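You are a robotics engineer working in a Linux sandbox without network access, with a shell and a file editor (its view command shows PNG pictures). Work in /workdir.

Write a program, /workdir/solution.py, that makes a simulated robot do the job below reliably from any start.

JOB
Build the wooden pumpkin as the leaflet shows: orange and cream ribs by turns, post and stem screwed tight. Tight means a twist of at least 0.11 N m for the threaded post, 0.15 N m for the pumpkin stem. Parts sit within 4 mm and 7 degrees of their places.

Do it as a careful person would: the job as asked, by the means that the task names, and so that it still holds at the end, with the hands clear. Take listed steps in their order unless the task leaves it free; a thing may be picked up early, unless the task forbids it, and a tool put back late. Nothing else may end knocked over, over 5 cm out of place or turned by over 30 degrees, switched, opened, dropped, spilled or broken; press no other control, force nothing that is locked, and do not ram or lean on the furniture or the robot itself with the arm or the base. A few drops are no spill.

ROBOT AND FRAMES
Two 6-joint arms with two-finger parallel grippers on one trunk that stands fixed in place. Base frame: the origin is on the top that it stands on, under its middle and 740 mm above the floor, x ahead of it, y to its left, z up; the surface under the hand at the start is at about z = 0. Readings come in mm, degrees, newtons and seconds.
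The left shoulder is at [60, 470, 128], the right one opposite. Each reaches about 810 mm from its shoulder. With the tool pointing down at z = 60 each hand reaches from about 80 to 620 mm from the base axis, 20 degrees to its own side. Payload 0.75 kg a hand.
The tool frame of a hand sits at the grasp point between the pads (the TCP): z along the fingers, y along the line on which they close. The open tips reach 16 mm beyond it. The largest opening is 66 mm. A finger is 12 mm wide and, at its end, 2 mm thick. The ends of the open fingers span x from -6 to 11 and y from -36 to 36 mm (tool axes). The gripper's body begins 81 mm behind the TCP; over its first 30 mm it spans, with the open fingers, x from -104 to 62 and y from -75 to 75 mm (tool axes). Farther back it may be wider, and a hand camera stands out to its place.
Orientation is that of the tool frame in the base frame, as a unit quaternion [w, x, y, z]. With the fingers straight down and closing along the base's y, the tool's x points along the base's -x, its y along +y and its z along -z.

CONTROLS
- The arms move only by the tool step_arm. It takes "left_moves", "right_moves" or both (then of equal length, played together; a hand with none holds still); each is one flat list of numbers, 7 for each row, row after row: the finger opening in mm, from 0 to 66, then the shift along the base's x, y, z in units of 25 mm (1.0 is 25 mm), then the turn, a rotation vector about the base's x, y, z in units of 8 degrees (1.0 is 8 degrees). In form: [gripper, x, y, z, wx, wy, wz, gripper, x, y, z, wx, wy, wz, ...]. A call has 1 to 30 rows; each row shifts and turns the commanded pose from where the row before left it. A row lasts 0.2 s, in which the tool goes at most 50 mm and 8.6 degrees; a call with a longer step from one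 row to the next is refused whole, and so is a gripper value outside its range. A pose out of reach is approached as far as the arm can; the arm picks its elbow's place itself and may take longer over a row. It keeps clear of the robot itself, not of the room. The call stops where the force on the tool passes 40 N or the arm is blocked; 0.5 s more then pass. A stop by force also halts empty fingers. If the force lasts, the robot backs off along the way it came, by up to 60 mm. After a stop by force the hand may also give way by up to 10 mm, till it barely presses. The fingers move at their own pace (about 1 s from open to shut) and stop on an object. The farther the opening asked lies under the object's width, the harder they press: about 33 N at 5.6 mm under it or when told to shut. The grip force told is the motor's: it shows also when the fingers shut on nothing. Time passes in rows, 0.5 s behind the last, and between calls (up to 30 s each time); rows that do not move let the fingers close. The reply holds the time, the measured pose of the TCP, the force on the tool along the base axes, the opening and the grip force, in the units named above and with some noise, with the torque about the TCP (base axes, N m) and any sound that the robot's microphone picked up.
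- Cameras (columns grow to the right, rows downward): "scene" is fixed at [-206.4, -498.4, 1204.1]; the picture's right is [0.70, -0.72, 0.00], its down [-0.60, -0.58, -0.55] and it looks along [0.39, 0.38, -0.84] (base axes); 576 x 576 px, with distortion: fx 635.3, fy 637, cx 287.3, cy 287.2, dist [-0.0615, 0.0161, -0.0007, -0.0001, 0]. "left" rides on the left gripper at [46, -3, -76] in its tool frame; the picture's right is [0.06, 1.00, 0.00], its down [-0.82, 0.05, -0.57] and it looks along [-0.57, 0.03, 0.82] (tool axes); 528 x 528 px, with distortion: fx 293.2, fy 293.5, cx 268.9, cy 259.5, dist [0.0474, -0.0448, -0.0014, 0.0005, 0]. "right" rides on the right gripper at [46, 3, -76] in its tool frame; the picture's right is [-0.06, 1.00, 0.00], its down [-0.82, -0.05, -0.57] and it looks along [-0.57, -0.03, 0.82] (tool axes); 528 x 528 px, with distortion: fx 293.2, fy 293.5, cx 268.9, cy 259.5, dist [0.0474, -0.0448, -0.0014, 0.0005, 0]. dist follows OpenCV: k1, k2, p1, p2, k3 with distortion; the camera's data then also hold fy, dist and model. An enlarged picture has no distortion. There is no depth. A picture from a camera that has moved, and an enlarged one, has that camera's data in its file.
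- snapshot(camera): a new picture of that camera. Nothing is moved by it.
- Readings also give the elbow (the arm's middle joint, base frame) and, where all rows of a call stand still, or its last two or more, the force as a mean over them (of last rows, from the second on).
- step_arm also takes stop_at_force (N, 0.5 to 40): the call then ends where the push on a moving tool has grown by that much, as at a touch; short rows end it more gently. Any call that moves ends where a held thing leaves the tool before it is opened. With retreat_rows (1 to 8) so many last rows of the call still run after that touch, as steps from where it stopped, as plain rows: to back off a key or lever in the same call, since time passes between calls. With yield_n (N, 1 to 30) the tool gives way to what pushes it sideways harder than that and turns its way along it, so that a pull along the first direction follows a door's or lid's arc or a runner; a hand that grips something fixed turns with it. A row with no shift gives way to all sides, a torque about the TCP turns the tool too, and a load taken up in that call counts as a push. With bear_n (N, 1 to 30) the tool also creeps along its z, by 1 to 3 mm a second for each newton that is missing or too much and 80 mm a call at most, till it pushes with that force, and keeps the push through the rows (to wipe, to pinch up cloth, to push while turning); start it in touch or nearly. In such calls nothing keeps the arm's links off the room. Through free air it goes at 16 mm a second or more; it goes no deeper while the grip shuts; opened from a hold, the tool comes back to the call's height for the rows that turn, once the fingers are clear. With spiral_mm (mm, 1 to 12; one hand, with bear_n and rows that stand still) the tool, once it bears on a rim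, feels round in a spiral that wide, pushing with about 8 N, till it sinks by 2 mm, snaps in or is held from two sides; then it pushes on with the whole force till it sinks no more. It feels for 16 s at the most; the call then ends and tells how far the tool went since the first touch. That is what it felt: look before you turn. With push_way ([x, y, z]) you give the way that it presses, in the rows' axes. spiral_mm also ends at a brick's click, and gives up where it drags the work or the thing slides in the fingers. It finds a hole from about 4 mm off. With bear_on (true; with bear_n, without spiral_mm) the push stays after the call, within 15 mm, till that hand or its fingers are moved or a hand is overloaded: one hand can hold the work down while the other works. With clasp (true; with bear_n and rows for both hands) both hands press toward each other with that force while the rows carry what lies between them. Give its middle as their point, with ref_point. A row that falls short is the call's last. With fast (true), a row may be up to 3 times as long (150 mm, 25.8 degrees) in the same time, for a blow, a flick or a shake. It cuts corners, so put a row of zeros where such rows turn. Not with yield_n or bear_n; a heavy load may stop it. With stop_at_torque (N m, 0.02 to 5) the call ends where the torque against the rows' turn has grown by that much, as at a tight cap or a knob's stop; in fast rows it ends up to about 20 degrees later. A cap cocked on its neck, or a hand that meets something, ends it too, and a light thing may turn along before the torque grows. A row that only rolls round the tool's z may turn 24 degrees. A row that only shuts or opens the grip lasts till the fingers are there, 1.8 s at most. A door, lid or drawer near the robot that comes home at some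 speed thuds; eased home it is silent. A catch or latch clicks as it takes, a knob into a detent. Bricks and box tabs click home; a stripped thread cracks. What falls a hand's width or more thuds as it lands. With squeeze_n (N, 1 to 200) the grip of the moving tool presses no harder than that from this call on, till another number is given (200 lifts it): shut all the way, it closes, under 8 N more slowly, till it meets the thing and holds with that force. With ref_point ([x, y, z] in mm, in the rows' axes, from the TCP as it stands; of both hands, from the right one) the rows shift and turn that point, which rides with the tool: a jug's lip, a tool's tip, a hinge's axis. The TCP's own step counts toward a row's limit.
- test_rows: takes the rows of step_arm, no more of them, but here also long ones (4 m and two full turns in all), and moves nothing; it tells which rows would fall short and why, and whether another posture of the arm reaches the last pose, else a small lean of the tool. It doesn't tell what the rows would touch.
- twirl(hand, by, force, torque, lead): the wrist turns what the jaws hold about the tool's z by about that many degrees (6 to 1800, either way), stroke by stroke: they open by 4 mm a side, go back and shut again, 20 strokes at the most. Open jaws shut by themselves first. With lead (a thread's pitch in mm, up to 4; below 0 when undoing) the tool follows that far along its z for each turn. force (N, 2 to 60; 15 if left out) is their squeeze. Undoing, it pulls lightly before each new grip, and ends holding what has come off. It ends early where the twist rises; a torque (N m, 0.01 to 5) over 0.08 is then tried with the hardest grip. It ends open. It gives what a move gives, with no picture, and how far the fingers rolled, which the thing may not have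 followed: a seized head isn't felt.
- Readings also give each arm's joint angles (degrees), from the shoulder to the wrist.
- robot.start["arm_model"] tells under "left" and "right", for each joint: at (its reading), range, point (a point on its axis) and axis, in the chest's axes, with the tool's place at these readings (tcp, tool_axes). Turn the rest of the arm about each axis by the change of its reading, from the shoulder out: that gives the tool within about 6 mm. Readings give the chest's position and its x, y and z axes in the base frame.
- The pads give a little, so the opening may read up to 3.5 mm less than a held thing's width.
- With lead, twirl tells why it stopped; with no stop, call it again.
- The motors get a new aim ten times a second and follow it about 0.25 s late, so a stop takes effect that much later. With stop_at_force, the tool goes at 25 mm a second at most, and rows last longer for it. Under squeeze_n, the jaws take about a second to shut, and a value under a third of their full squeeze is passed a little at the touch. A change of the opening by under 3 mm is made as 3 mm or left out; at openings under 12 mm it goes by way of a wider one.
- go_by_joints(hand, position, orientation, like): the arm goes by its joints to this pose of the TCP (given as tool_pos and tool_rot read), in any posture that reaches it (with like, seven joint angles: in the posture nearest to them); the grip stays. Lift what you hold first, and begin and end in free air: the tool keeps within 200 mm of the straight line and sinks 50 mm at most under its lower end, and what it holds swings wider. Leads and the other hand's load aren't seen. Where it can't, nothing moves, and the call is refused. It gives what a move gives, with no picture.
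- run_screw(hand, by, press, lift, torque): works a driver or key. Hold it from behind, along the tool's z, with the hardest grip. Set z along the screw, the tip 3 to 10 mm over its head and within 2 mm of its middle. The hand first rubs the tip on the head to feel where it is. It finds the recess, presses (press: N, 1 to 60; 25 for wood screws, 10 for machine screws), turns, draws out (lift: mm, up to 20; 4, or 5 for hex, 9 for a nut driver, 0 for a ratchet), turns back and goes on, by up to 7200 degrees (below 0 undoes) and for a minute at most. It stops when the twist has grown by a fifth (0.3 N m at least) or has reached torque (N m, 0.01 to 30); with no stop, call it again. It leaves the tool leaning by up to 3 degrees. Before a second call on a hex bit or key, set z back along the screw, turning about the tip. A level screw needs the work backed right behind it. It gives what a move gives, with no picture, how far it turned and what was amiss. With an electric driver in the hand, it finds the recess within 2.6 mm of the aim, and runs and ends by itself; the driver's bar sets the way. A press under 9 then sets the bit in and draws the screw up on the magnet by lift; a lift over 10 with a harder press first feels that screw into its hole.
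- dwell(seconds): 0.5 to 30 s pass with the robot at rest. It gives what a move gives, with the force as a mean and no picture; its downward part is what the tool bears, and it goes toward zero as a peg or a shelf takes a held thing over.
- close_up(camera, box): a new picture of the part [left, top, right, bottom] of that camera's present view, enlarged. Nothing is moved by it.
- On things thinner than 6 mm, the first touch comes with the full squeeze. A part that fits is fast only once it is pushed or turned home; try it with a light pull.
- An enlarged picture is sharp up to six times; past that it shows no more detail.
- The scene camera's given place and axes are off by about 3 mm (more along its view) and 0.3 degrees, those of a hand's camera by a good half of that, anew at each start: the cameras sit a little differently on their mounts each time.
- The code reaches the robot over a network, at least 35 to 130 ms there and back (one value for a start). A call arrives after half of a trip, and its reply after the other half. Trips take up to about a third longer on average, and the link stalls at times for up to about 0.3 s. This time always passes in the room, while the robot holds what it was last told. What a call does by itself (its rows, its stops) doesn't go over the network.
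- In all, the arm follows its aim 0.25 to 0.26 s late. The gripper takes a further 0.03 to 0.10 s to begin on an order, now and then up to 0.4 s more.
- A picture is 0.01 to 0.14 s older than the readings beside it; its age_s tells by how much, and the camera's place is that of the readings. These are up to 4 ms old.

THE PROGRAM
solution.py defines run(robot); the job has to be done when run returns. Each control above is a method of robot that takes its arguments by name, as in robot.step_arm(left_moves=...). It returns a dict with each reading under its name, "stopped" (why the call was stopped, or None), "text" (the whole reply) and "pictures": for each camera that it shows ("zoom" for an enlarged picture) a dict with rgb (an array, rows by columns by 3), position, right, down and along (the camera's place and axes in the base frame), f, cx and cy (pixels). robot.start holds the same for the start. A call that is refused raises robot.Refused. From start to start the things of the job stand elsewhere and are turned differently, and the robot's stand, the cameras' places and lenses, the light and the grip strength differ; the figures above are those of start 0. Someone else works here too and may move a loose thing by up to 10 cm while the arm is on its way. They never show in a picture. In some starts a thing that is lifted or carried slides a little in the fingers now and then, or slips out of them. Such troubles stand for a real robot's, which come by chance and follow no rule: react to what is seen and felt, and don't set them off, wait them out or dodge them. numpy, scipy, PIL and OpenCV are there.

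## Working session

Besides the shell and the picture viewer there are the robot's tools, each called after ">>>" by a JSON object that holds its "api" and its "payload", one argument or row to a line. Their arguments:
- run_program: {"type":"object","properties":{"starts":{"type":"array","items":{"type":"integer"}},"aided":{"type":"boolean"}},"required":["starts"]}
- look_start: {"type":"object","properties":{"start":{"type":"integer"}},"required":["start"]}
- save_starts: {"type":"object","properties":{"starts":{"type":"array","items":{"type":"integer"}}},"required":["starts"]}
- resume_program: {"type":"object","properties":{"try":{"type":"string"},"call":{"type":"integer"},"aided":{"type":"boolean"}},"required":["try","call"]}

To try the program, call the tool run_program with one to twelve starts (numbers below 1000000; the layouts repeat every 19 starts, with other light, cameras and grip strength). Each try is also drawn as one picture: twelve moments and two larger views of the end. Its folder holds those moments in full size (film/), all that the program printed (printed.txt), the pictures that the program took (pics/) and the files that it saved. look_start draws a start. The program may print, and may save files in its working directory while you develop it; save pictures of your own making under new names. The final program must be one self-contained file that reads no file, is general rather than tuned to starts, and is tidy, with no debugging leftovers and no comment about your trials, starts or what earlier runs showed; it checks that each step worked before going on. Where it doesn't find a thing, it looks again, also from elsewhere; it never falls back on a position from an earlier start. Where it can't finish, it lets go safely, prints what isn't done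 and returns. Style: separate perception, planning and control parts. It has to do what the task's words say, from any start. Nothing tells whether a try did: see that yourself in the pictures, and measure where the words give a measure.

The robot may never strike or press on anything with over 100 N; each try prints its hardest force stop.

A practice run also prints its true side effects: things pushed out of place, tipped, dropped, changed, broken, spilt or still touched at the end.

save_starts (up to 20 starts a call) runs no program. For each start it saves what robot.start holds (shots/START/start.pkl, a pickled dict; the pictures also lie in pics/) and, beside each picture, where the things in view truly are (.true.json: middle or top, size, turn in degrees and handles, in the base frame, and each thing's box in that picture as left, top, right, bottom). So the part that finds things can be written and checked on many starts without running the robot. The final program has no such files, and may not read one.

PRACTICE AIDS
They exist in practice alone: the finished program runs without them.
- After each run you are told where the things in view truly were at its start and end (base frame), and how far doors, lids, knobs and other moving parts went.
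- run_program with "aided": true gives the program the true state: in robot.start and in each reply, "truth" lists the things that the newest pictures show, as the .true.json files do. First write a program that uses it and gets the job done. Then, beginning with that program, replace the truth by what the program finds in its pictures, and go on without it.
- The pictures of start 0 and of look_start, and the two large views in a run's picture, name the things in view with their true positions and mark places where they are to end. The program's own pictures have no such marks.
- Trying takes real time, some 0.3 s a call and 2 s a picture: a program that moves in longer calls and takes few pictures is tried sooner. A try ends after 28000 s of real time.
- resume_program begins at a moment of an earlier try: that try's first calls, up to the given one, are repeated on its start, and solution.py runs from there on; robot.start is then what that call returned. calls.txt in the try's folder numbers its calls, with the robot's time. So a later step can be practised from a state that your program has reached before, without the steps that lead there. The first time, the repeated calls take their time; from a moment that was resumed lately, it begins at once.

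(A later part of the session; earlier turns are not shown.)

```bash
cd /workdir && wc -l src/*.py dbg.py && cat src/a_math.py src/b_shapes.py src/c_kit.py
```

```text
    88 src/a_math.py
   155 src/b_shapes.py
    42 src/c_kit.py
   285 src/d_vision.py
   117 src/e_search.py
   131 src/f_world.py
   110 src/g_kinematics.py
   210 src/h_planning.py
   226 src/i_control.py
   217 src/j_eyes.py
   125 src/k_cell.py
   185 src/l_hands.py
    38 src/m_job.py
   100 dbg.py
  2029 total
import copy
import itertools
from collections import namedtuple

import cv2
import numpy as np
from scipy.ndimage import minimum_filter1d
from scipy.optimize import least_squares, linear_sum_assignment
from scipy.spatial.transform import Rotation

# =====================================================================================
# Rigid motions. A pose is a 4 x 4 matrix; lengths are in mm, angles in degrees.
# =====================================================================================

DEG = np.pi / 180
UP = np.array([0.0, 0.0, 1.0])
TWIST_UNITS = np.array([1, 1, 1, DEG, DEG, DEG])


def pose(rotation=np.eye(3), place=(0, 0, 0)):
    result = np.eye(4)
    result[:3, :3] = rotation
    result[:3, 3] = place
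    return result


def shift(x=0.0, y=0.0, z=0.0):
    return pose(place=(x, y, z))


def turn(x=0.0, y=0.0, z=0.0):
    """The turn by a rotation vector."""
    return pose(cv2.Rodrigues(np.array([x, y, z], float) * DEG)[0])


def from_twist(twist):
    return shift(*twist[:3]) @ turn(*twist[3:])


def to_twist(motion):
    return np.r_[motion[:3, 3], Rotation.from_matrix(motion[:3, :3]).as_rotvec() / DEG]


def inverse(motion):
    return pose(motion[:3, :3].T, -motion[:3, :3].T @ motion[:3, 3])


def carry(motion, points):
    return np.asarray(points, float) @ motion[:3, :3].T + motion[:3, 3]


def unit(vectors):
    vectors = np.asarray(vectors, float)
    return vectors / (np.linalg.norm(vectors, axis=-1, keepdims=True) + 1e-12)


def length(vectors):
    return np.linalg.norm(vectors, axis=-1)


def squared_up(matrix):
    """The rotation nearest to a matrix of rounded axes."""
    u, _, vt = np.linalg.svd(matrix)
    return u @ vt


def bearing(vector):
    return np.arctan2(vector[1], vector[0]) / DEG


def wrap(angle, period=360.0):
    return (angle + period / 2) % period - period / 2


def angle_between(a, b):
    return np.arccos(np.clip(unit(a) @ unit(b), -1, 1)) / DEG


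def tilt(motion):
    return angle_between(motion[:3, 2], UP)


def upright(motion, height=None):
    """The same pose stood upright, and at this height if one is given."""
    x, y, z = motion[:3, 3]
    return shift(x, y, z if height is None else height) @ turn(z=bearing(motion[:3, 0]))


# =====================================================================================
# Shapes of the kit's parts
# =====================================================================================

class Section:
    """A flat outline with the signed distance to it (negative inside)."""
    MARGIN = 45.0

    def __init__(self, outline):
        outline = np.asarray(outline, float)
        self.step = max(0.25, np.ptp(outline, axis=0).max() / 600)
        self.low = outline.min(0) - self.MARGIN
        self.high = outline.max(0) + self.MARGIN
        columns, rows = np.ceil((self.high - self.low) / self.step).astype(int) + 1
        inside = np.zeros((rows, columns), np.uint8)
        cv2.fillPoly(inside, [np.round((outline - self.low) / self.step * 16).astype(np.int32)], 1, shift=4)
        self.field = self.step * (cv2.distanceTransform(1 - inside, cv2.DIST_L2, 5)
                                  - cv2.distanceTransform(inside, cv2.DIST_L2, 5) + inside)

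    def distance(self, a, b):
        ca, cb = np.clip(a, self.low[0], self.high[0]), np.clip(b, self.low[1], self.high[1])
        rows = np.rint((cb - self.low[1]) / self.step).astype(int)
        columns = np.rint((ca - self.low[0]) / self.step).astype(int)
        near, beyond = self.field[rows, columns], np.hypot(a - ca, b - cb)
        return np.where(beyond > 0, np.maximum(beyond + self.MARGIN, np.hypot(near, beyond)), near)


def along_outline(outline, spacing, closed=True):
    """Points spread along an anticlockwise outline, with its direction and outward normal there."""
    outline = np.asarray(outline, float)
    points, directions = [], []
    for start, end in zip(outline if closed else outline[:-1], np.roll(outline, -1, 0)):
        count = max(1, round(length(end - start) / spacing))
        points += [start + (end - start) * (k + 0.5) / count for k in range(count)]
        directions += [unit(end - start)] * count
    directions = np.array(directions)
    return np.array(points), directions, np.c_[directions[:, 1], -directions[:, 0]]


class Shape:
    """A solid as points on its edges. Each has a direction, the normals of two faces and a kind."""
    SMOOTH, SHARP, HOLE, OPENING = range(4)

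    def __init__(self):
        self.points, self.directions, self.normal_a, self.normal_b = (np.zeros((0, 3)) for _ in range(4))
        self.kinds = np.zeros(0, int)
        self.skin = np.zeros((0, 3))
        self.facets = []

    def add_edges(self, points, directions, normal_a, normal_b, kind):
        for name, values in (("points", points), ("directions", directions),
                             ("normal_a", normal_a), ("normal_b", normal_b)):
            setattr(self, name, np.r_[getattr(self, name), np.broadcast_to(values, points.shape)])
        self.kinds = np.r_[self.kinds, np.full(len(points), kind)]

    def add_hole(self, outline, height, place=np.eye(4), spacing=2.0, kind=HOLE):
        """The rim of a dark hole, or of an opening that light may show through, in a face that looks up."""
        points, directions, normals = along_outline(outline, spacing)
        raised = [np.c_[values, np.zeros(len(values))] for values in (points, directions, normals)]
        rotation = place[:3, :3].T
        self.add_edges(carry(place, raised[0] + height * UP), raised[1] @ rotation, UP, raised[2] @ rotation, kind)
        return self

    def finish(self, corners):
        self.low, self.high = corners.min(0), corners.max(0)
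        self.middle = (self.low + self.high) / 2
        self.radius = length(corners - self.middle).max()


class Prism(Shape):
    """An anticlockwise outline drawn out from `near` to `far`; `axes` are its two axes and the third one."""

    def __init__(self, outline, near, far, axes=np.eye(3), spacing=3.0):
        super().__init__()
        outline = np.asarray(outline, float)
        self.section, self.axes, self.near, self.far = Section(outline), np.asarray(axes, float), near, far

        def place(flat, depth=0.0):
            return np.c_[flat, np.broadcast_to(depth, len(flat))] @ self.axes

        points, directions, normals = along_outline(outline, spacing)
        for depth, side in ((near, -1), (far, 1)):
            self.add_edges(place(points, depth), place(directions), side * self.axes[2], place(normals), self.SHARP)
        sides = unit(np.roll(outline, -1, 0) - outline)
        outward = np.c_[sides[:, 1], -sides[:, 0]]
        for part in np.arange(0.5, 2 * round((far - near) / 2 / spacing + 0.49)):
            depth = near + (far - near) * part / (2 * round((far - near) / 2 / spacing + 0.49))
            self.add_edges(place(outline, depth), self.axes[2], place(outward), place(np.roll(outward, 1, 0)),
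                           self.SMOOTH)
        front, back = place(outline, near), place(outline, far)
        self.facets = [front[None], back[None], np.stack([front, np.roll(front, -1, 0), np.roll(back, -1, 0), back], 1)]
        grid = np.mgrid[tuple(slice(a, b, spacing) for a, b in zip(outline.min(0), outline.max(0)))].reshape(2, -1).T
        self.skin = place(grid[self.section.distance(*grid.T) < -1.5], (near + far) / 2)
        self.finish(np.r_[front, back])

    def distance(self, points):
        a, b, c = np.moveaxis(points @ self.axes.T, -1, 0)
        flat, deep = self.section.distance(a, b), np.maximum(self.near - c, c - self.far)
        return np.where((flat > 0) & (deep > 0), np.hypot(flat, deep), np.maximum(flat, deep))


class Lathe(Shape):
    """A profile of (radius, height) points, from the bottom to the top, turned about z."""

    def __init__(self, profile, spacing=3.0, sides=48):
        super().__init__()
        profile = np.asarray(profile, float)
        self.section = Section(np.r_[profile, profile[::-1] * [-1, 1]])

        def spin(flat, angles):
            flat = np.atleast_2d(flat)[:, None]
            return np.stack(np.broadcast_arrays(flat[..., 0] * np.cos(angles), flat[..., 0] * np.sin(angles),
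                                                flat[..., 1]), -1).reshape(-1, 3)

        angles = np.arange(sides) * 2 * np.pi / sides
        points, directions, normals = along_outline(profile, spacing, closed=False)
        self.add_edges(spin(points, angles), spin(directions, angles), spin(normals, angles - np.pi / sides),
                       spin(normals, angles + np.pi / sides), self.SMOOTH)
        ways = unit(np.diff(profile, axis=0))
        outward = np.r_[[[0, -1]], np.c_[ways[:, 1], -ways[:, 0]], [[0, 1]]]
        for corner, below, above in zip(profile, outward, outward[1:]):
            count = max(16, round(2 * np.pi * corner[0] / spacing))
            ring = np.arange(count) * 2 * np.pi / count
            self.add_edges(spin(corner, ring), spin([1, 0], ring + np.pi / 2), spin(below, ring), spin(above, ring),
                           self.SHARP if below @ above < 0.5 else self.SMOOTH)
        rings = spin(profile, angles[::2]).reshape(len(profile), -1, 3)
        beside = np.roll(rings, -1, 1)
        self.facets = [rings, np.stack([rings[:-1], beside[:-1], beside[1:], rings[1:]], 2).reshape(-1, 4, 3)]
        self.skin = spin(points * [0.6, 1], angles[::8])
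        self.finish(rings.reshape(-1, 3))

    def distance(self, points):
        return self.section.distance(np.hypot(points[..., 0], points[..., 1]), points[..., 2])


def rectangle(x0, x1, y0, y1):
    return np.array([(x0, y0), (x1, y0), (x1, y1), (x0, y1)], float)


def circle(radius, corners=24):
    angles = np.arange(corners) * 2 * np.pi / corners
    return radius * np.c_[np.cos(angles), np.sin(angles)]


def rounded_block(size_x, size_y, height, corner=8.0):
    arcs = [np.sign(arc[1]) * [size_x / 2 - corner, size_y / 2 - corner] + arc
            for arc in (np.roll(circle(corner, 12), -3 * k, 0)[:4] for k in range(4))]
    return Prism(np.concatenate(arcs), 0, height, spacing=5.0)


def plate(outline, spacing):
    """A 6 mm thick part that stands in its own xz plane."""
    return Prism(outline, -3, 3, axes=[(1, 0, 0), (0, 0, 1), (0, -1, 0)], spacing=spacing)


# =====================================================================================
# The kit. Ribs and leaves have their origin on the tenon's shoulder and x pointing outward,
# the base has its origin in the middle of its top, and all else in the middle of its foot.
# =====================================================================================

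BASE_TOP, SLOT_RADIUS, STUD_HEIGHT = 24.0, 70.0, 14.0
POST_WOOD, POST_HEIGHT = 126.0, 150.0
CROWN_SEAT, CROWN_HEIGHT, LEAF_RADIUS = 118.0, 21.0, 21.0
RIB_TENON, LEAF_TENON = 16.0, 12.0
HOLDER_TOP, HOLDER_PITCH, POST_FOOT = 22.0, 44.0, 6.0
THREAD_TRAVEL, LEAFLET_HEIGHT = 5.5, 240.0
POST_TWIST, STEM_TWIST = 0.11, 0.15

BASE = Lathe([(97.4, -BASE_TOP + 1), (97.4, 0)], spacing=5.0)
for _slot in range(8):
    BASE.add_hole(rectangle(SLOT_RADIUS - 14.3, SLOT_RADIUS + 14.3, -3.3, 3.3), 0, turn(z=45 * _slot))
STUD = Lathe([(3.9, 0), (3.9, STUD_HEIGHT - 1), (2.9, STUD_HEIGHT)], spacing=1.5, sides=24)
POST = Lathe([(10, 0), (10, 23), (8.7, 28), (10, 33), (10, 88), (8.7, 93), (10, 98), (10, POST_WOOD)], spacing=2.0)
POST_STUD = Lathe([(3.9, POST_WOOD), (3.9, POST_HEIGHT - 1), (2.9, POST_HEIGHT)], spacing=1.5, sides=24)
CROWN = Lathe([(27.5, 0), (28.9, 1.4), (28.9, CROWN_HEIGHT - 1.2), (27.7, CROWN_HEIGHT)], spacing=2.0)
CROWN.add_hole(circle(4.6), CROWN_HEIGHT, kind=Shape.OPENING)
for _slot in range(2):
    CROWN.add_hole(rectangle(LEAF_RADIUS - 4.9, LEAF_RADIUS + 4.9, -3.3, 3.3), CROWN_HEIGHT,
                   turn(z=180 * _slot), spacing=1.0, kind=Shape.OPENING)
STEM = Lathe([(12.2, 0), (12.2, 11), (10.3, 28), (7.8, 44)], spacing=1.5)
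RIB = plate([
    (13, -15.6), (13.9, -14.7), (13.9, 0.2), (22.1, 6), (29.1, 13.4), (34.6, 22.1), (38.7, 31.6), (41.4, 41.3),
    (42.7, 51.5), (42.9, 61.8), (41.9, 72.1), (39.7, 82), (36.1, 91.6), (31.3, 100.4), (25, 108.3), (17.9, 115),
    (9.5, 120.6), (0, 125), (-10, 127.5), (-20.3, 127.8), (-30, 124.4), (-36.6, 115.8), (-46.9, 115.8),
    (-46.9, 123.2), (-49, 125.8), (-56, 125.8), (-56, 100.4), (-35, 102.8), (-25.2, 103.5), (-14.5, 103),
    (-4.5, 100), (3.8, 93.8), (10.1, 85.1), (14.3, 75.2), (16.4, 64.9), (16.6, 54.1), (15.3, 43.4), (12.4, 32.8),
    (7.9, 22.8), (2.1, 13.6), (-5.1, 5.9), (-13.9, -0.3), (-13.9, -14.7), (-13, -15.6)], spacing=2.5)
LEAF = plate([
    (3.5, -12), (4.5, -11), (4.5, 0), (6.6, 0), (15.1, 13.8), (18.3, 10.7), (21.6, 1.4), (26.2, 9.8), (25.8, 14.6),
    (35.7, 10.4), (37.6, 13.8), (49.2, 15.3), (41.4, 20.8), (41.2, 24.6), (32.1, 27.6), (43.6, 32.9), (41.2, 36),
    (45.6, 47.1), (34.1, 44.1), (31.3, 47.2), (24.7, 37.1), (22.9, 45.4), (19.4, 46), (14.5, 55.2), (11.3, 43.3),
    (7.7, 41.8), (10.9, 31.4), (6.1, 32.4), (-2.3, 28.9), (6.1, 24.6), (8.7, 21), (-3.9, 7.5), (-5.6, 0),
    (-4.5, 0), (-4.5, -11), (-3.5, -12)], spacing=1.5)
LONG_RACK, SHORT_RACK = rounded_block(100, 220, HOLDER_TOP), rounded_block(100, 180, HOLDER_TOP)
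LEAF_BLOCK = rounded_block(60, 90, HOLDER_TOP)
```

```bash
cd /workdir && cat src/d_vision.py src/e_search.py
```

```text
# =====================================================================================
# Perception: pictures, and fitting shapes to their edges
# =====================================================================================

class Frame:
    """A pose that rides on a parent frame."""

    def __init__(self, local, parent=None):
        self.local, self.parent = local, parent

    def world(self):
        return self.local if self.parent is None else self.parent.world() @ self.local

    def put(self, place):
        self.local = place if self.parent is None else inverse(self.parent.world()) @ place

    def attach(self, parent):
        place, self.parent = self.world(), parent
        self.put(place)

    def chain(self):
        return [self] + ([] if self.parent is None else self.parent.chain())


class Body:
    """A shape of one material on a frame."""

    def __init__(self, shape, frame, material=None):
        self.shape, self.frame, self.material = shape, frame, material

    def world(self):
        return self.frame.world()


def picture_pose(picture):
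    return pose(squared_up(np.c_[picture["right"], picture["down"], picture["along"]]), picture["position"])


def sample(image, pixels):
    """The values of an image at any array of pixels."""
    count = pixels.size // 2
    grid = np.zeros((count // 64 + 1, 64, 2), np.float32)
    grid.reshape(-1, 2)[:count] = pixels.reshape(-1, 2)
    values = cv2.remap(image, grid, None, cv2.INTER_LINEAR, borderMode=cv2.BORDER_REPLICATE)
    return values.reshape(-1, *image.shape[2:])[:count].reshape(pixels.shape[:-1] + image.shape[2:])


class View:
    """One picture, its lens, and the frame of the camera that took it."""
    GREY = np.array([0.13, -0.06])
    COLOURS = {"table": (0, 0, 0), "paper": (0.35, 0.14, -0.09), "pine": (0, 0.31, -0.36), "cream": (0, 0.25, -0.29),
               "walnut": (-0.35, 0.41, -0.35), "bark": (-0.5, 0.34, -0.42), "orange": (-0.4, 0.69, -0.71),
               "green": (-0.45, 0.03, -0.49)}

    def __init__(self, picture, frame, table_colour=None):
        self.rgb, self.frame = picture["rgb"], frame
        self.size = np.array(self.rgb.shape[1::-1])
        self.focal = np.array([picture["f"], picture.get("fy", picture["f"])], float)
        self.centre = np.array([picture["cx"], picture["cy"]], float)
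        self.distortion = np.array(picture.get("dist", np.zeros(5)), float)
        logs = np.log(cv2.GaussianBlur(self.rgb.astype(np.float32), (0, 0), 0.6) + 10)
        red, green, blue = np.moveaxis(logs, -1, 0)
        self.features = np.dstack([0.35 * red + 0.5 * green + 0.15 * blue, red - green, blue - green])
        self.table_colour = self.find_table_colour() if table_colour is None else table_colour
        self.masks = {}

    def find_table_colour(self):
        """Lightness, redness and blueness of the table top, against which all colours are judged."""
        pixels = self.project(np.mgrid[60:560:10, -560:560:10, 0:1].reshape(3, -1).T)
        colours = sample(self.features, pixels[self.contains(pixels)])
        coolness = colours[:, 2] - colours[:, 1]
        return np.median(colours[coolness >= np.percentile(coolness, 90) - 0.08], 0)

    def mask(self, material):
        """How much each pixel looks like this material, from 0 to 1."""
        if material not in self.masks:
            colour = np.array(self.COLOURS[material])
            hue, depth = unit(colour[1:] - self.GREY), length(colour[1:] - self.GREY)
            scales = np.array([[1 / 0.45, 0, 0], [0, *hue / (0.025 + 0.17 * depth)],
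                               [0, *hue[::-1] * [-1, 1] / (0.027 + 0.05 * depth)]], np.float32)
            apart = (((self.features - (self.table_colour + colour).astype(np.float32)) @ scales.T) ** 2).sum(-1)
            self.masks[material] = 1 / (1 + (apart / 5) ** 3)
        return self.masks[material]

    def eye(self):
        return self.frame.world()[:3, 3]

    def project(self, points, own=np.eye(4)):
        """The pixels of points given in the pose `own`."""
        seen = carry(inverse(self.frame.world()) @ own, points)
        flat = np.clip(seen[..., :2] / np.maximum(seen[..., 2:], 1e-3), -20, 20)
        if self.distortion.any():
            k1, k2, p1, p2, _ = self.distortion
            x, y = flat[..., 0], flat[..., 1]
            r2 = np.minimum(x * x + y * y, 1.7)
            flat = flat * (1 + r2 * (k1 + k2 * r2))[..., None] + np.stack(
                [2 * p1 * x * y + p2 * (r2 + 2 * x * x), p1 * (r2 + 2 * y * y) + 2 * p2 * x * y], -1)
        return flat * self.focal + self.centre

    def contains(self, pixels, border=3):
        return ((pixels >= border) & (pixels <= self.size - 1 - border)).all(-1)

    def scale(self, point):
        """Pixels to the millimetre at a point."""
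        return self.focal[0] / max(carry(inverse(self.frame.world()), point)[2], 1.0)

    def covered(self, bodies=(), balls=()):
        """Which pixels show one of these bodies or balls (x, y, z, radius)."""
        result = np.zeros(self.rgb.shape[:2], np.uint8)
        ahead = inverse(self.frame.world())
        for body in bodies:
            if carry(ahead @ body.world(), body.shape.middle)[2] > body.shape.radius / 2:
                for facet in itertools.chain(*(self.project(group, body.world()) for group in body.shape.facets)):
                    cv2.fillPoly(result, [np.round(facet).astype(np.int32)], 1)
        for *middle, radius in balls:
            if carry(ahead, middle)[2] > 1.2 * radius:
                cv2.circle(result, np.round(self.project(middle)).astype(int), round(radius * self.scale(middle)), 1, -1)
        return result > 0


class Blockers:
    """The bodies, and the balls (x, y, z, radius) of the arms, that may stand in a camera's way."""

    def __init__(self, bodies=(), balls=np.zeros((0, 4))):
        self.bodies, self.balls = bodies, balls

    def hide(self, points, eye, owner=None, margin=1.0):
        balls = self.balls[length(self.balls[:, :3] - eye) > self.balls[:, 3] + 4]
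        middles, rays = balls[:, :3] - eye, points - eye
        along = np.clip(unit(rays) @ middles.T, 0, length(rays)[:, None])
        apart = (middles ** 2).sum(1) + along * (along - 2 * unit(rays) @ middles.T)
        result = (apart < (balls[:, 3] + margin) ** 2).any(1)
        for body in self.bodies:
            shape, into = body.shape, inverse(body.world())
            grow = -0.6 if body is owner else margin
            starts = carry(into, points)
            ways = carry(into, eye) - starts
            ways = np.where(np.abs(ways) < 1e-6, 1e-6, ways)
            one, other = (shape.low - grow - starts) / ways, (shape.high + grow - starts) / ways
            enter = np.maximum(np.minimum(one, other).max(1), (0 if body is owner else 4 * margin) / length(ways))
            leave = np.minimum(np.maximum(one, other).min(1), 1)
            crossing = np.flatnonzero((enter < leave) & ~result)
            if len(crossing):
                steps = enter[crossing, None] + (leave - enter)[crossing, None] * np.linspace(0.02, 0.98, 24)
                inside = shape.distance(starts[crossing, None] + steps[..., None] * ways[crossing, None]) < grow
                result[crossing] = inside.any(1)
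        return result


def edges_seen(shape, eye):
    """The edge points that face an eye, given in the shape's frame; the ways out across them; the outer ones."""
    toward = unit(eye - shape.points)
    facing_a, facing_b = (shape.normal_a * toward).sum(1), (shape.normal_b * toward).sum(1)
    rim = shape.kinds >= Shape.HOLE
    outer = ~rim & ((facing_a > 0) != (facing_b > 0))
    crease = (shape.kinds == Shape.SHARP) & (np.minimum(facing_a, facing_b) > 0.2)
    index = np.flatnonzero((outer | crease | (rim & (facing_a > 0.15)))
                           & (np.abs((shape.directions * toward).sum(1)) < 0.97))
    outward = shape.normal_b[index] + shape.normal_a[index] * ~rim[index, None]
    across = unit(np.cross(shape.directions[index], toward[index]))
    return index, across * np.where((across * outward).sum(1) < 0, -1, 1)[:, None], outer[index]


class Contour:
    """The edge points of a body that one view should show, and where the picture has them."""
    STEP = 0.5

    def __init__(self, body, view, blockers):
        self.body, self.view = body, view
        shape, own = body.shape, body.world()
        index, across, outer = edges_seen(shape, carry(inverse(own), view.eye()))
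        lifted = shape.points[index] + 1.5 * (shape.kinds[index, None] >= Shape.HOLE) * UP
        shown = view.contains(view.project(shape.points[index], own))
        shown[shown] = ~blockers.hide(carry(own, lifted[shown]), view.eye(), owner=body)
        self.index, self.across, self.outer = index[shown], across[shown], outer[shown]
        self.points, self.directions = shape.points[self.index], shape.directions[self.index]
        self.dark, self.rim = shape.kinds[self.index] == Shape.HOLE, shape.kinds[self.index] >= Shape.HOLE
        self.scale = view.scale(carry(own, shape.middle))

    def match(self, millimetres):
        """Look across each edge point, this far to either side, for the edge in the picture."""
        view, own = self.view, self.body.world()
        self.reach = reach = np.clip(millimetres * self.scale, 2, 40)
        pixels = view.project(self.points, own)
        ways = unit(view.project(self.points + 0.2 * self.directions, own) - pixels)
        normals = np.c_[ways[:, 1], -ways[:, 0]]
        normals *= np.sign(((view.project(self.points + 0.2 * self.across, own) - pixels) * normals).sum(1))[:, None]
        offsets = np.arange(-np.ceil(reach) - 2.5, np.ceil(reach) + 2.6, self.STEP)
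        lines = pixels[:, None] + offsets[:, None] * normals[:, None]
        profile = sum(sample(view.features, lines + side * ways[:, None]) for side in (-1.2, 0, 1.2)) / 3
        step = profile[:, 7:-3] - profile[:, 3:-7]
        contrast = np.where(self.dark[:, None], np.maximum(step[..., 0], 0), length(step * [1.0, 2.5, 1.5]))
        score = contrast / (contrast + 0.15)
        if self.body.material:
            likeness = sample(view.mask(self.body.material), lines)
            inside, outside = likeness[:, 1:-9], likeness[:, 9:-1]
            score *= np.where(self.rim[:, None], 0.4 + 0.6 * outside,
                              (0.3 + 0.7 * inside) * np.where(self.outer[:, None], 1 - 0.3 * outside, 0.7))
        offsets = offsets[5:-5]
        peak = np.zeros(contrast.shape, bool)
        peak[:, 1:-1] = (contrast[:, 1:-1] >= contrast[:, :-2]) & (contrast[:, 1:-1] > contrast[:, 2:])
        score *= peak & (contrast > 0.05)
        rows, best = np.arange(len(pixels)), np.argmax(score * np.exp(-0.7 * (offsets / reach) ** 2), 1)
        left, middle, right = (contrast[rows, np.clip(best + k, 0, len(offsets) - 1)] for k in (-1, 0, 1))
        nudge = np.clip(0.5 * (left - right) / np.minimum(left - 2 * middle + right, -1e-6), -0.5, 0.5)
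        self.normals, self.strength = normals, score[rows, best]
        self.found = pixels + normals * (offsets[best] + self.STEP * nudge)[:, None]

    def misses(self):
        return ((self.found - self.view.project(self.points, self.body.world())) * self.normals).sum(1)

    def hits(self):
        return (np.abs(self.misses()) < max(1.3, 0.5 * self.scale)) & (self.strength > 0.12)

    def slopes(self, frames):
        """How the edge points move across their edges, in pixels, as each of the frames shifts and turns."""
        camera, places = self.view.frame.world(), carry(self.body.world(), self.points)
        seen = carry(inverse(camera), places)
        scaled = self.normals * self.view.focal / seen[:, 2:]
        pull = np.c_[scaled, -(scaled * seen[:, :2]).sum(1) / seen[:, 2]] @ camera[:3, :3].T
        result = np.zeros((len(places), len(frames), 6))
        for k, frame in enumerate(frames):
            sign = (frame in self.body.frame.chain()) - (frame in self.view.frame.chain())
            if sign:
                own = frame.world()
                result[:, k] = sign * TWIST_UNITS * np.c_[pull @ own[:3, :3],
                                                          np.cross(places - own[:3, 3], pull) @ own[:3, :3]]
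        return result.reshape(len(places), -1)


class Fit:
    """Moves frames till the bodies' edges lie on the edges in all the views.

    `slacks` tells for each frame that may move how far off it may be, in mm and degrees of its own axes.
    `reach` is how many mm off the edges may be at first.
    """

    def __init__(self, views, bodies, slacks, blockers, reach=6.0):
        self.frames, self.starts = list(slacks), [frame.local for frame in slacks]
        self.changes = np.zeros((len(slacks), 6))
        self.prior = 1 / np.maximum(np.concatenate(list(slacks.values())), 1e-3) ** 2
        reaches = [0.8, 0.8]
        while reaches[0] < reach:
            reaches.insert(0, 1.5 * reaches[0])
        for count, reach in enumerate(reaches):
            if count % 3 == 0:
                contours = [Contour(body, view, blockers) for view in views for body in bodies]
                self.contours = [contour for contour in contours if len(contour.points)]
            for contour in self.contours:
                contour.match(reach)
            for share in (1.5, 1.0, 0.7):
                self._improve(share)

    def _improve(self, share):
        matrix, vector = np.diag(self.prior), -self.prior * self.changes.ravel()
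        for contour in self.contours:
            misses, slopes, limit = contour.misses(), contour.slopes(self.frames), share * contour.reach
            weights = 2 * contour.strength * np.maximum(1 - (misses / limit) ** 2, 0) ** 2 / max(1.0, limit / 2) ** 2
            matrix += slopes.T @ (weights[:, None] * slopes)
            vector += slopes.T @ (weights * misses)
        self.information = matrix
        self.changes += np.linalg.solve(matrix, vector).reshape(-1, 6)
        for frame, start, change in zip(self.frames, self.starts, self.changes):
            frame.local = start @ from_twist(change)

    def undo(self):
        for frame, start in zip(self.frames, self.starts):
            frame.local = start

    def doubt(self, body, point, other):
        """How unsure the level offset is between a point of one body and another body, in mm."""
        place, slopes = carry(body.world(), point), []
        for frame in self.frames:
            sign, own = (frame in body.frame.chain()) - (frame in other.frame.chain()), frame.world()
            slopes.append(sign * TWIST_UNITS * np.c_[own[:3, :3], np.cross(own[:3, :3].T, place - own[:3, 3]).T])
        level = np.concatenate(slopes, 1)[:2]
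        return np.sqrt(np.linalg.eigvalsh(level @ np.linalg.solve(self.information, level.T)).max())

    def support(self, body, view=None, rims=False):
        """The share of a body's outline, or of its holes' rims, that lies on an edge; few points count less."""
        hits = np.concatenate([np.zeros(8)] + [c.hits()[c.rim if rims else c.outer] for c in self.contours
                                               if c.body is body and view in (None, c.view)])
        return hits.mean()


# =====================================================================================
# Perception: searching a picture for a thing by its colour and outline
# =====================================================================================

def first(items):
    return items[0]


def thinned(values, most):
    return values[np.linspace(0, len(values) - 1, min(most, len(values))).astype(int)]


class Search:
    """Rates poses of a frame by whether its bodies' colours show inside their outlines and not just outside."""

    def __init__(self, view, frame, bodies, unseen=None, taken=None):
        """`unseen` marks the pixels that an arm may cover, `taken` those that other things account for."""
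        self.view, self.bodies = view, bodies
        self.offsets = [inverse(frame.world()) @ body.world() for body in bodies]
        self.unseen = np.zeros(view.rgb.shape[:2], np.float32) if unseen is None else unseen.astype(np.float32)
        self.masks = {body.material: view.mask(body.material) * (1 if taken is None else ~taken) for body in bodies}

    def rate(self, places, blur):
        """Scores, up to 1, for poses that all look much the same from the camera; `blur` is their spacing."""
        view, typical, scores, weights = self.view, places[len(places) // 2], [], []
        for body, offset in zip(self.bodies, self.offsets):
            shape, own = body.shape, typical @ offset
            index, across, outer = edges_seen(shape, carry(inverse(own), view.eye()))
            edge, across = thinned(shape.points[index[outer]], 40), thinned(across[outer], 40)
            margin = max(blur, 1.5 / view.scale(carry(own, shape.middle)))
            inside = np.r_[edge - min(margin, (shape.high - shape.low).min() / 2) * across, thinned(shape.skin, 20)]
            points = carry(offset, np.r_[inside, edge + 1.3 * margin * across])
            pixels = view.project(points @ np.swapaxes(places[:, :3, :3], 1, 2) + places[:, None, :3, 3])
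            likeness = sample(self.masks[body.material], pixels)
            counts = view.contains(pixels, 0) * np.maximum(1 - sample(self.unseen, pixels), likeness)
            means = [(likeness * counts)[:, part].sum(1) / (0.75 * counts[:, part].sum(1) + 0.25 * count)
                     for part, count in ((slice(len(inside)), len(inside)), (slice(len(inside), None), len(edge) + 1))]
            scores.append(means[0] * (1 - means[1]))
            weights.append(np.sqrt(shape.radius))
        return np.average(scores, 0, weights)

    def on_ground(self, rests, spots, step):
        """Scores and poses, best first, among the poses `rests` moved to the `spots`, which are `step` apart."""
        view, body, found = self.view, self.bodies[0], []
        middle = carry(rests[0] @ self.offsets[0], body.shape.middle)
        width = int(np.clip(1.2 * body.shape.radius * view.scale(spots.mean(0)), 3, 99))
        pixels = view.project(spots + middle * UP)
        likely = sample(cv2.blur(self.masks[body.material], (width, width)), pixels) > 0.08
        spots = spots[likely & view.contains(pixels, -width)]
        tiles = np.round(spots[:, :2] / (0.3 * view.eye()[2]))
        for tile in np.unique(tiles, axis=0):
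            near = spots[(tiles == tile).all(1)]
            for rest in rests:
                places = np.repeat(rest[None], len(near), 0)
                places[:, :3, 3] += near
                scores = self.rate(places, 0.6 * step)
                found.append((scores.max(), places[scores.argmax()]))
        found.sort(key=first, reverse=True)
        sides_up = {tuple(place[2].round(1)): place for _, place in found[::-1]}
        places = distinct([place for _, place in found[:5]] + list(sides_up.values()))
        steps = [step / 2, step / 2, 0, 0, 0, 6 * (len(rests) > 1)]
        return sorted((polish([self], place, steps, pose(place[:3, :3].T)) for place in places), key=first, reverse=True)


def polish(searches, place, steps, pivot=np.eye(4), rounds=3):
    """Improve a pose by ever smaller `steps` along and about the axes of `pivot`, a pose in its own frame."""
    steps = np.array(steps, float)
    twists = np.array(list(itertools.product(*((-1, 0, 1) if step else (0,) for step in steps))))
    for _ in range(rounds):
        moves = np.array([pivot @ from_twist(twist * steps) @ inverse(pivot) for twist in twists])
        for _ in range(4):
            scores = np.mean([search.rate(place @ moves, 0.7 * steps[:3].max()) for search in searches], 0)
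            if scores.max() <= scores[len(moves) // 2]:
                break
            place = place @ moves[scores.argmax()]
        steps /= 2
    return scores.max(), place


def distinct(places):
    """These poses without those that are nearly the same as an earlier one."""
    return [place for count, place in enumerate(places)
            if all(length(to_twist(inverse(other) @ place)) > 6 for other in places[:count])]


def ground_spots(middle, half_sizes, step):
    xs, ys = (np.arange(-(half // step), half // step + 1) * step + at for at, half in zip(middle, half_sizes))
    return np.stack(np.broadcast_arrays(xs[:, None], ys, 0.0), -1).reshape(-1, 3)


def slot_bearing(view, place, radius, height, count):
    """The turn about z that puts the x axis of `place` on one of `count` evenly spread holes."""
    angles = np.arange(0, 360, 1.0)
    ring = np.c_[np.cos(angles * DEG), np.sin(angles * DEG), 0 * angles]
    pixels = view.project(np.array([ring * radius * part + height * UP for part in (0.88, 1, 1.12)]), place)
    colours = sample(view.features, pixels)
    around = np.median([np.roll(colours, round(by / radius), 1) for by in np.linspace(-700, 700, 9)], 0)
    odd = np.minimum(length(colours - around), 0.6) * view.contains(pixels)
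    folded = odd.mean(0).reshape(count, -1).mean(0)
    return float(np.argmax(sum(np.roll(folded, by) for by in range(-int(160 / radius), int(160 / radius) + 1))))


def find_leaflet(view, unseen):
    """The outline of all the ground that the leaflet covers in this view, if it shows."""
    step = 5.0
    spots = ground_spots((550, 0), (200, 500), step)
    pixels = view.project(spots)
    light = view.features[..., 0] > view.table_colour[0] + 0.1
    paper = (sample(view.mask("paper") * (light & ~unseen), pixels) > 0.5) & view.contains(pixels)
    paper = paper.reshape(len(np.unique(spots[:, 0])), -1).astype(np.uint8)
    count, labels, sizes, _ = cv2.connectedComponentsWithStats(cv2.morphologyEx(paper, cv2.MORPH_OPEN, np.ones((4, 4))))
    large = [k for k in range(1, count) if sizes[k, cv2.CC_STAT_AREA] * step ** 2 > 3000]
    if not large:
        return None
    return cv2.convexHull(spots[np.isin(labels, large).ravel(), :2].astype(np.float32))[:, 0].astype(float)
```

```bash
cd /workdir && cat src/f_world.py src/g_kinematics.py
```

```text
# =====================================================================================
# What is known of the table
# =====================================================================================

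Grasp = namedtuple("Grasp", "place width cost")


def grasp(x, z, lean, width, cost=0.0, heading=0.0):
    """Both ways round of a grasp that closes along y and comes from above, leaning toward +x."""
    return [Grasp(turn(z=heading) @ shift(x, 0, z) @ turn(y=180 + lean) @ turn(z=flip), width,
                  cost + (min(abs(lean), 90) / 35) ** 2) for flip in (0, 180)]


def edge_grasps(x, z, across, width):
    """Grasps with the fingertips on the edges of a plate that lies flat; they close at an angle to its x."""
    return [Grasp(shift(x, 0, z) @ turn(y=-across) @ turn(x=side) @ turn(z=flip) @ shift(z=-14.5), width, 10.0)
            for side in (90, -90) for flip in (90, -90)]


def spun(rest, step=15):
    return [turn(z=angle) @ rest for angle in range(0, 360, step)]


class Kind:
    """What is known of a sort of thing.

    `rests` are the poses in which it stays on the table, and `slots` the radius, height and number of its slots.
    A part's `tip` goes in first, `depth` deep. A `round` part may be turned at will; it is screwed down the last bit.
    """

    def __init__(self, shapes, rests, grasps=(), tip=(0, 0, 0), depth=0.0, round=False, slots=None):
        self.shapes, self.rests, self.grasps, self.slots = shapes, rests, sum(grasps, []), slots
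        self.tip, self.depth, self.round = np.array(tip, float), depth, round
        self.turns = spun(np.eye(4)) if round else [np.eye(4)]
        self.entry = depth - round * THREAD_TRAVEL
        points = np.concatenate([shape.points for shape in shapes])
        self.points = points[np.unique(np.round(points / 9), axis=0, return_index=True)[1]]


BASE_KIND = Kind([BASE, STUD], [shift(z=BASE_TOP)], slots=(SLOT_RADIUS, 0, 8))
PLATE_RESTS = spun(shift(z=3) @ turn(x=90), 12) + spun(shift(z=3) @ turn(x=-90), 12)
RIB_KIND = Kind([RIB], PLATE_RESTS, [
    *(grasp(-8, 117, lean, 6) for lean in (-30, -20, -10, 0, 10, 20, 30)),
    *(grasp(9, 108, lean, 6, 0.2) for lean in (10, 20, 30, 40, 50)),
    *(grasp(25, 86, lean, 6, 0.6) for lean in (40, 55, 70)),
    *(grasp(-28, 116, lean, 6, 1.0) for lean in (-45, -30, -15)),
    grasp(31, 58, 90, 6, 3.0), grasp(14, 17, 135, 6, 3.0), edge_grasps(29.7, 58, 0, 26.3), edge_grasps(21, 26, -27, 27)],
    tip=(0, 0, -RIB_TENON), depth=RIB_TENON)
LEAF_KIND = Kind([LEAF], PLATE_RESTS, [
    *(grasp(20, 35, lean, 6) for lean in (-20, -10, 0, 10, 20)),
    *(grasp(27, 32, lean, 6, 0.3) for lean in (30, 45, 60)),
    grasp(33, 24, 90, 6, 2.0), grasp(0, 0, 180, 6, 3.0), edge_grasps(6.5, 10, -38, 12)],
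    tip=(0, 0, -LEAF_TENON), depth=LEAF_TENON)
POST_KIND = Kind([POST, POST_STUD], spun(shift(z=10) @ turn(y=90), 10), [
    *(grasp(0, 114, lean, 20) for lean in (0, 10, 20, 30)),
    *(grasp(8, height, lean, 20, 1.0) for height in (45, 75) for lean in (60, 75, 90))],
    depth=STUD_HEIGHT, round=True)
STEM_KIND = Kind([STEM], [np.eye(4), *spun(shift(z=12.5) @ turn(y=96), 24)], [
    *(grasp(0, 25, lean, 23) for lean in (0, 10, 20, 30)),
    *(grasp(7, 14, lean, 24, 1.0) for lean in (60, 75, 90, 105))],
    depth=POST_HEIGHT - CROWN_SEAT - CROWN_HEIGHT, round=True)
CROWN_KIND = Kind([CROWN], [np.eye(4), shift(z=CROWN_HEIGHT) @ turn(x=180)], [
    grasp(8 * np.sin(lean * DEG), 13 + 8 * np.cos(lean * DEG), lean, 58, 0, heading)
    for heading in np.arange(0, 360, 11.25) for lean in (0, 15, 30, 45, 90, 180)],
    tip=(0, 0, POST_WOOD - CROWN_SEAT), depth=POST_HEIGHT - POST_WOOD, slots=(LEAF_RADIUS, CROWN_HEIGHT, 2))


class Thing:
    """A part, a holder or the base. Things that stand in another one, or are held, ride on its frame."""

    def __init__(self, name, kind, material, holder=None, along=0.0, height=0.0):
        self.name, self.kind, self.material = name, kind, material
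        self.holder, self.home = holder, shift(0, along * HOLDER_PITCH, height)
        self.frame = Frame(self.home, holder and holder.frame)
        self.bodies = [Body(shape, self.frame, None if count else material) for count, shape in enumerate(kind.shapes)]
        self.body = self.bodies[0]

    def world(self):
        return self.frame.world()

    def points(self):
        return carry(self.world(), self.kind.points)


class World:
    """The things of the job, as far as they have been found, and the fixed obstacles."""

    def __init__(self, shoulders):
        self.base = Thing("base", BASE_KIND, "walnut")
        self.holders = long_rack, short_rack, block = [
            Thing(name, Kind([shape], spun(np.eye(4), 12)), "pine")
            for name, shape in (("long rack", LONG_RACK), ("short rack", SHORT_RACK), ("leaf block", LEAF_BLOCK))]
        self.ribs = [Thing(f"{colour} rib", RIB_KIND, colour, rack, start + k, HOLDER_TOP)
                     for rack, start, colours in ((long_rack, -2, "orange orange cream cream"),
                                                  (short_rack, -1.5, "orange cream orange cream"))
                     for k, colour in enumerate(colours.split())]
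        self.leaves = [Thing("leaf", LEAF_KIND, "green", block, along, HOLDER_TOP) for along in (-0.5, 0.5)]
        self.post = Thing("post", POST_KIND, "walnut", long_rack, 2, POST_FOOT)
        self.crown, self.stem = Thing("crown", CROWN_KIND, "green"), Thing("stem", STEM_KIND, "bark")
        self.things = [self.base, *self.holders, *self.ribs, *self.leaves, self.post, self.crown, self.stem]
        self.missing, self.mounted = self.standing(), {}
        pedestal = Lathe([(105, 0), (105, 20), (72, 30), (62, 150)], spacing=20, sides=12)
        self.fixtures = [Body(Lathe([(48, 0), (48, 70), (26, 90), (26, 900)], spacing=40, sides=12), Frame(np.eye(4))),
                         *(Body(pedestal, Frame(shift(x, y))) for x, y, _ in shoulders)]

    def add_leaflet(self, outline):
        self.fixtures.append(Body(Prism(outline, 0, LEAFLET_HEIGHT, spacing=40), Frame(np.eye(4)), "paper"))

    def standing(self):
        """The things that are neither held nor in another one."""
        return [thing for thing in self.things if thing.frame.parent is None]

    def lose(self, thing):
        thing.frame.attach(None)
        self.mounted.pop(thing, None)
        if thing not in self.missing:
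            self.missing.append(thing)

    def group(self, thing):
        """A thing and all that rides on it."""
        return [thing] + [other for other in self.things if other is not thing and thing.frame in other.frame.chain()]

    def carrier(self, thing):
        """The thing that stands on the table and bears this one; else this one."""
        return next((other for other in self.things if other.frame is thing.frame.chain()[-1]), thing)

    def bodies(self, without=()):
        return self.fixtures + [body for thing in self.things for body in thing.bodies
                                if thing not in without and self.carrier(thing) not in self.missing]


# =====================================================================================
# Planning: the arm's kinematics
# =====================================================================================

def spins(axis, angles):
    """Poses that turn by these angles about y (axis 1) or z (axis 2)."""
    a, b = (axis + 1) % 3, (axis + 2) % 3
    result = np.zeros(np.shape(angles) + (4, 4))
    result[..., axis, axis] = result[..., 3, 3] = 1
    result[..., a, a] = result[..., b, b] = np.cos(angles * DEG)
    result[..., b, a] = np.sin(angles * DEG)
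    result[..., a, b] = -result[..., b, a]
    return result


class Chain:
    """Waist, shoulder, elbow and a three-joint wrist. The methods take one posture or pose, or many."""
    AXES = (2, 1, 1, 2, 1, 2)
    INWARD_LIMIT, LEAST_BEND, LEAST_WRIST_BEND = 74.5, 20.0, 20.0

    def __init__(self, model, chest):
        used = [k for k, axis in enumerate(model["axis"]) if any(axis)]
        points = np.array(model["point"])[used] + chest
        self.shoulder, self.foot = points[1], np.eye(4)
        waist, lean = bearing(points[4] - points[1]), model["at"][1]
        self.upper = (points[2] - points[1]) @ (turn(z=waist) @ turn(y=lean))[:3, :3] * [1, 0, 1]
        self.fore, self.palm = length(points[4] - points[2]), length(model["tcp"] + chest - points[4])
        self.steps = [shift(*self.shoulder), np.eye(4), shift(*self.upper), shift(z=self.fore), np.eye(4),
                      shift(z=self.palm)]
        self.outward = np.sign(self.shoulder[1])
        self.low, self.high = (np.array(model["range"])[used] + [4, -4]).T
        self.low[0], self.high[0] = sorted([-self.outward * self.INWARD_LIMIT, self.outward * 100])
        self.low[2], self.low[4] = self.LEAST_BEND, self.LEAST_WRIST_BEND

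    def links(self, joints):
        """The poses of the six links; the last one is the tool's."""
        result, link = [], self.foot
        for axis, step, angles in zip(self.AXES, self.steps, np.moveaxis(np.asarray(joints, float), -1, 0)):
            link = link @ step @ spins(axis, angles)
            result.append(link)
        return np.stack(result, -3)

    def tool(self, joints):
        return self.links(joints)[..., 5, :, :]

    def solve(self, tools):
        """The joints for poses of the tool, with the elbow up. Poses out of reach give a stretched arm."""
        tools = inverse(self.foot) @ tools
        wrist = tools[..., :3, 3] - self.palm * tools[..., :3, 2] - self.shoulder
        upper, crook, span = length(self.upper), np.arctan2(self.upper[0], self.upper[2]), length(wrist)
        bend = np.arccos(np.clip((span ** 2 - upper ** 2 - self.fore ** 2) / (2 * upper * self.fore), -1, 1))
        lean = (np.arctan2(length(wrist[..., :2]), wrist[..., 2])
                - np.arctan2(self.fore * np.sin(bend), upper + self.fore * np.cos(bend)))
        waist = np.arctan2(wrist[..., 1], wrist[..., 0])
        rest = np.swapaxes(spins(2, waist / DEG) @ spins(1, (lean + bend) / DEG), -1, -2) @ tools
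        return np.stack([waist, lean - crook, bend + crook, np.arctan2(rest[..., 1, 2], rest[..., 0, 2]),
                         np.arccos(np.clip(rest[..., 2, 2], -1, 1)),
                         np.arctan2(rest[..., 2, 1], -rest[..., 2, 0])], -1) / DEG

    def room(self, joints):
        """How many degrees the nearest joint is from its limit."""
        return np.minimum(joints - self.low, self.high - joints).min(-1)

    def axes(self, links):
        return np.stack([links[..., k, :3, axis] for k, axis in enumerate(self.AXES)], -2)

    def loads(self, joints):
        """The torque of the arm's weight on each joint, in N m."""
        links = self.links(joints)
        places, result = links[..., :3, 3], 0
        gripper = (places[..., 4, :] + places[..., 5, :]) / 2
        for place, weight, bearers in ((places[..., 2, :], 8, 2), (places[..., 4, :], 6, 3), (gripper, 8, 5)):
            moments = np.cross(place[..., None, :] - places, -weight * UP / 1000)
            result = result + (moments * self.axes(links)).sum(-1) * (np.arange(6) < bearers)
        return result


class Calibration:
    """How an arm truly is: its joints' offsets, their give under load, its camera's mount and the place of its foot."""
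    SPREAD = np.array([1e-3, 0.5, 0.5, 3, 3, 3] + [1e-3, 0.025, 0.03, 0.25, 0.25, 1e-3] + [1.7] * 3 + [0.17] * 3
                      + [9, 5, 2.5, 0.2, 0.5, 0.9])

    def __init__(self, nominal, mount):
        self.chain, self.given_mount, self.sightings = copy.copy(nominal), mount, []
        self.adopt(np.zeros(len(self.SPREAD)))

    def adopt(self, values):
        self.values, self.mount = values, self.given_mount @ from_twist(values[12:18])
        self.chain.foot = shift(*self.chain.shoulder) @ from_twist(values[18:]) @ shift(*-self.chain.shoulder)

    def true(self, read):
        return read + self.values[:6] + self.values[6:12] * self.chain.loads(read)

    def read(self, true):
        guess = true - self.values[:6]
        return guess + true - self.true(guess)

    def learn(self, read, camera, covariance):
        """Fit the arm to all the poses in which its camera has been seen, this one included."""
        weight = np.linalg.inv(np.linalg.cholesky(covariance + np.diag([0.3] * 3 + [0.1] * 3) ** 2))
        self.sightings.append((read, inverse(camera), weight))

        def misfits(values):
            self.adopt(values * self.SPREAD)
            return np.concatenate([values] + [weight @ to_twist(back @ self.chain.tool(self.true(read)) @ self.mount)
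                                              for read, back, weight in self.sightings])

        misfits(least_squares(misfits, self.values / self.SPREAD, loss="soft_l1", f_scale=2.5, max_nfev=12).x)
```

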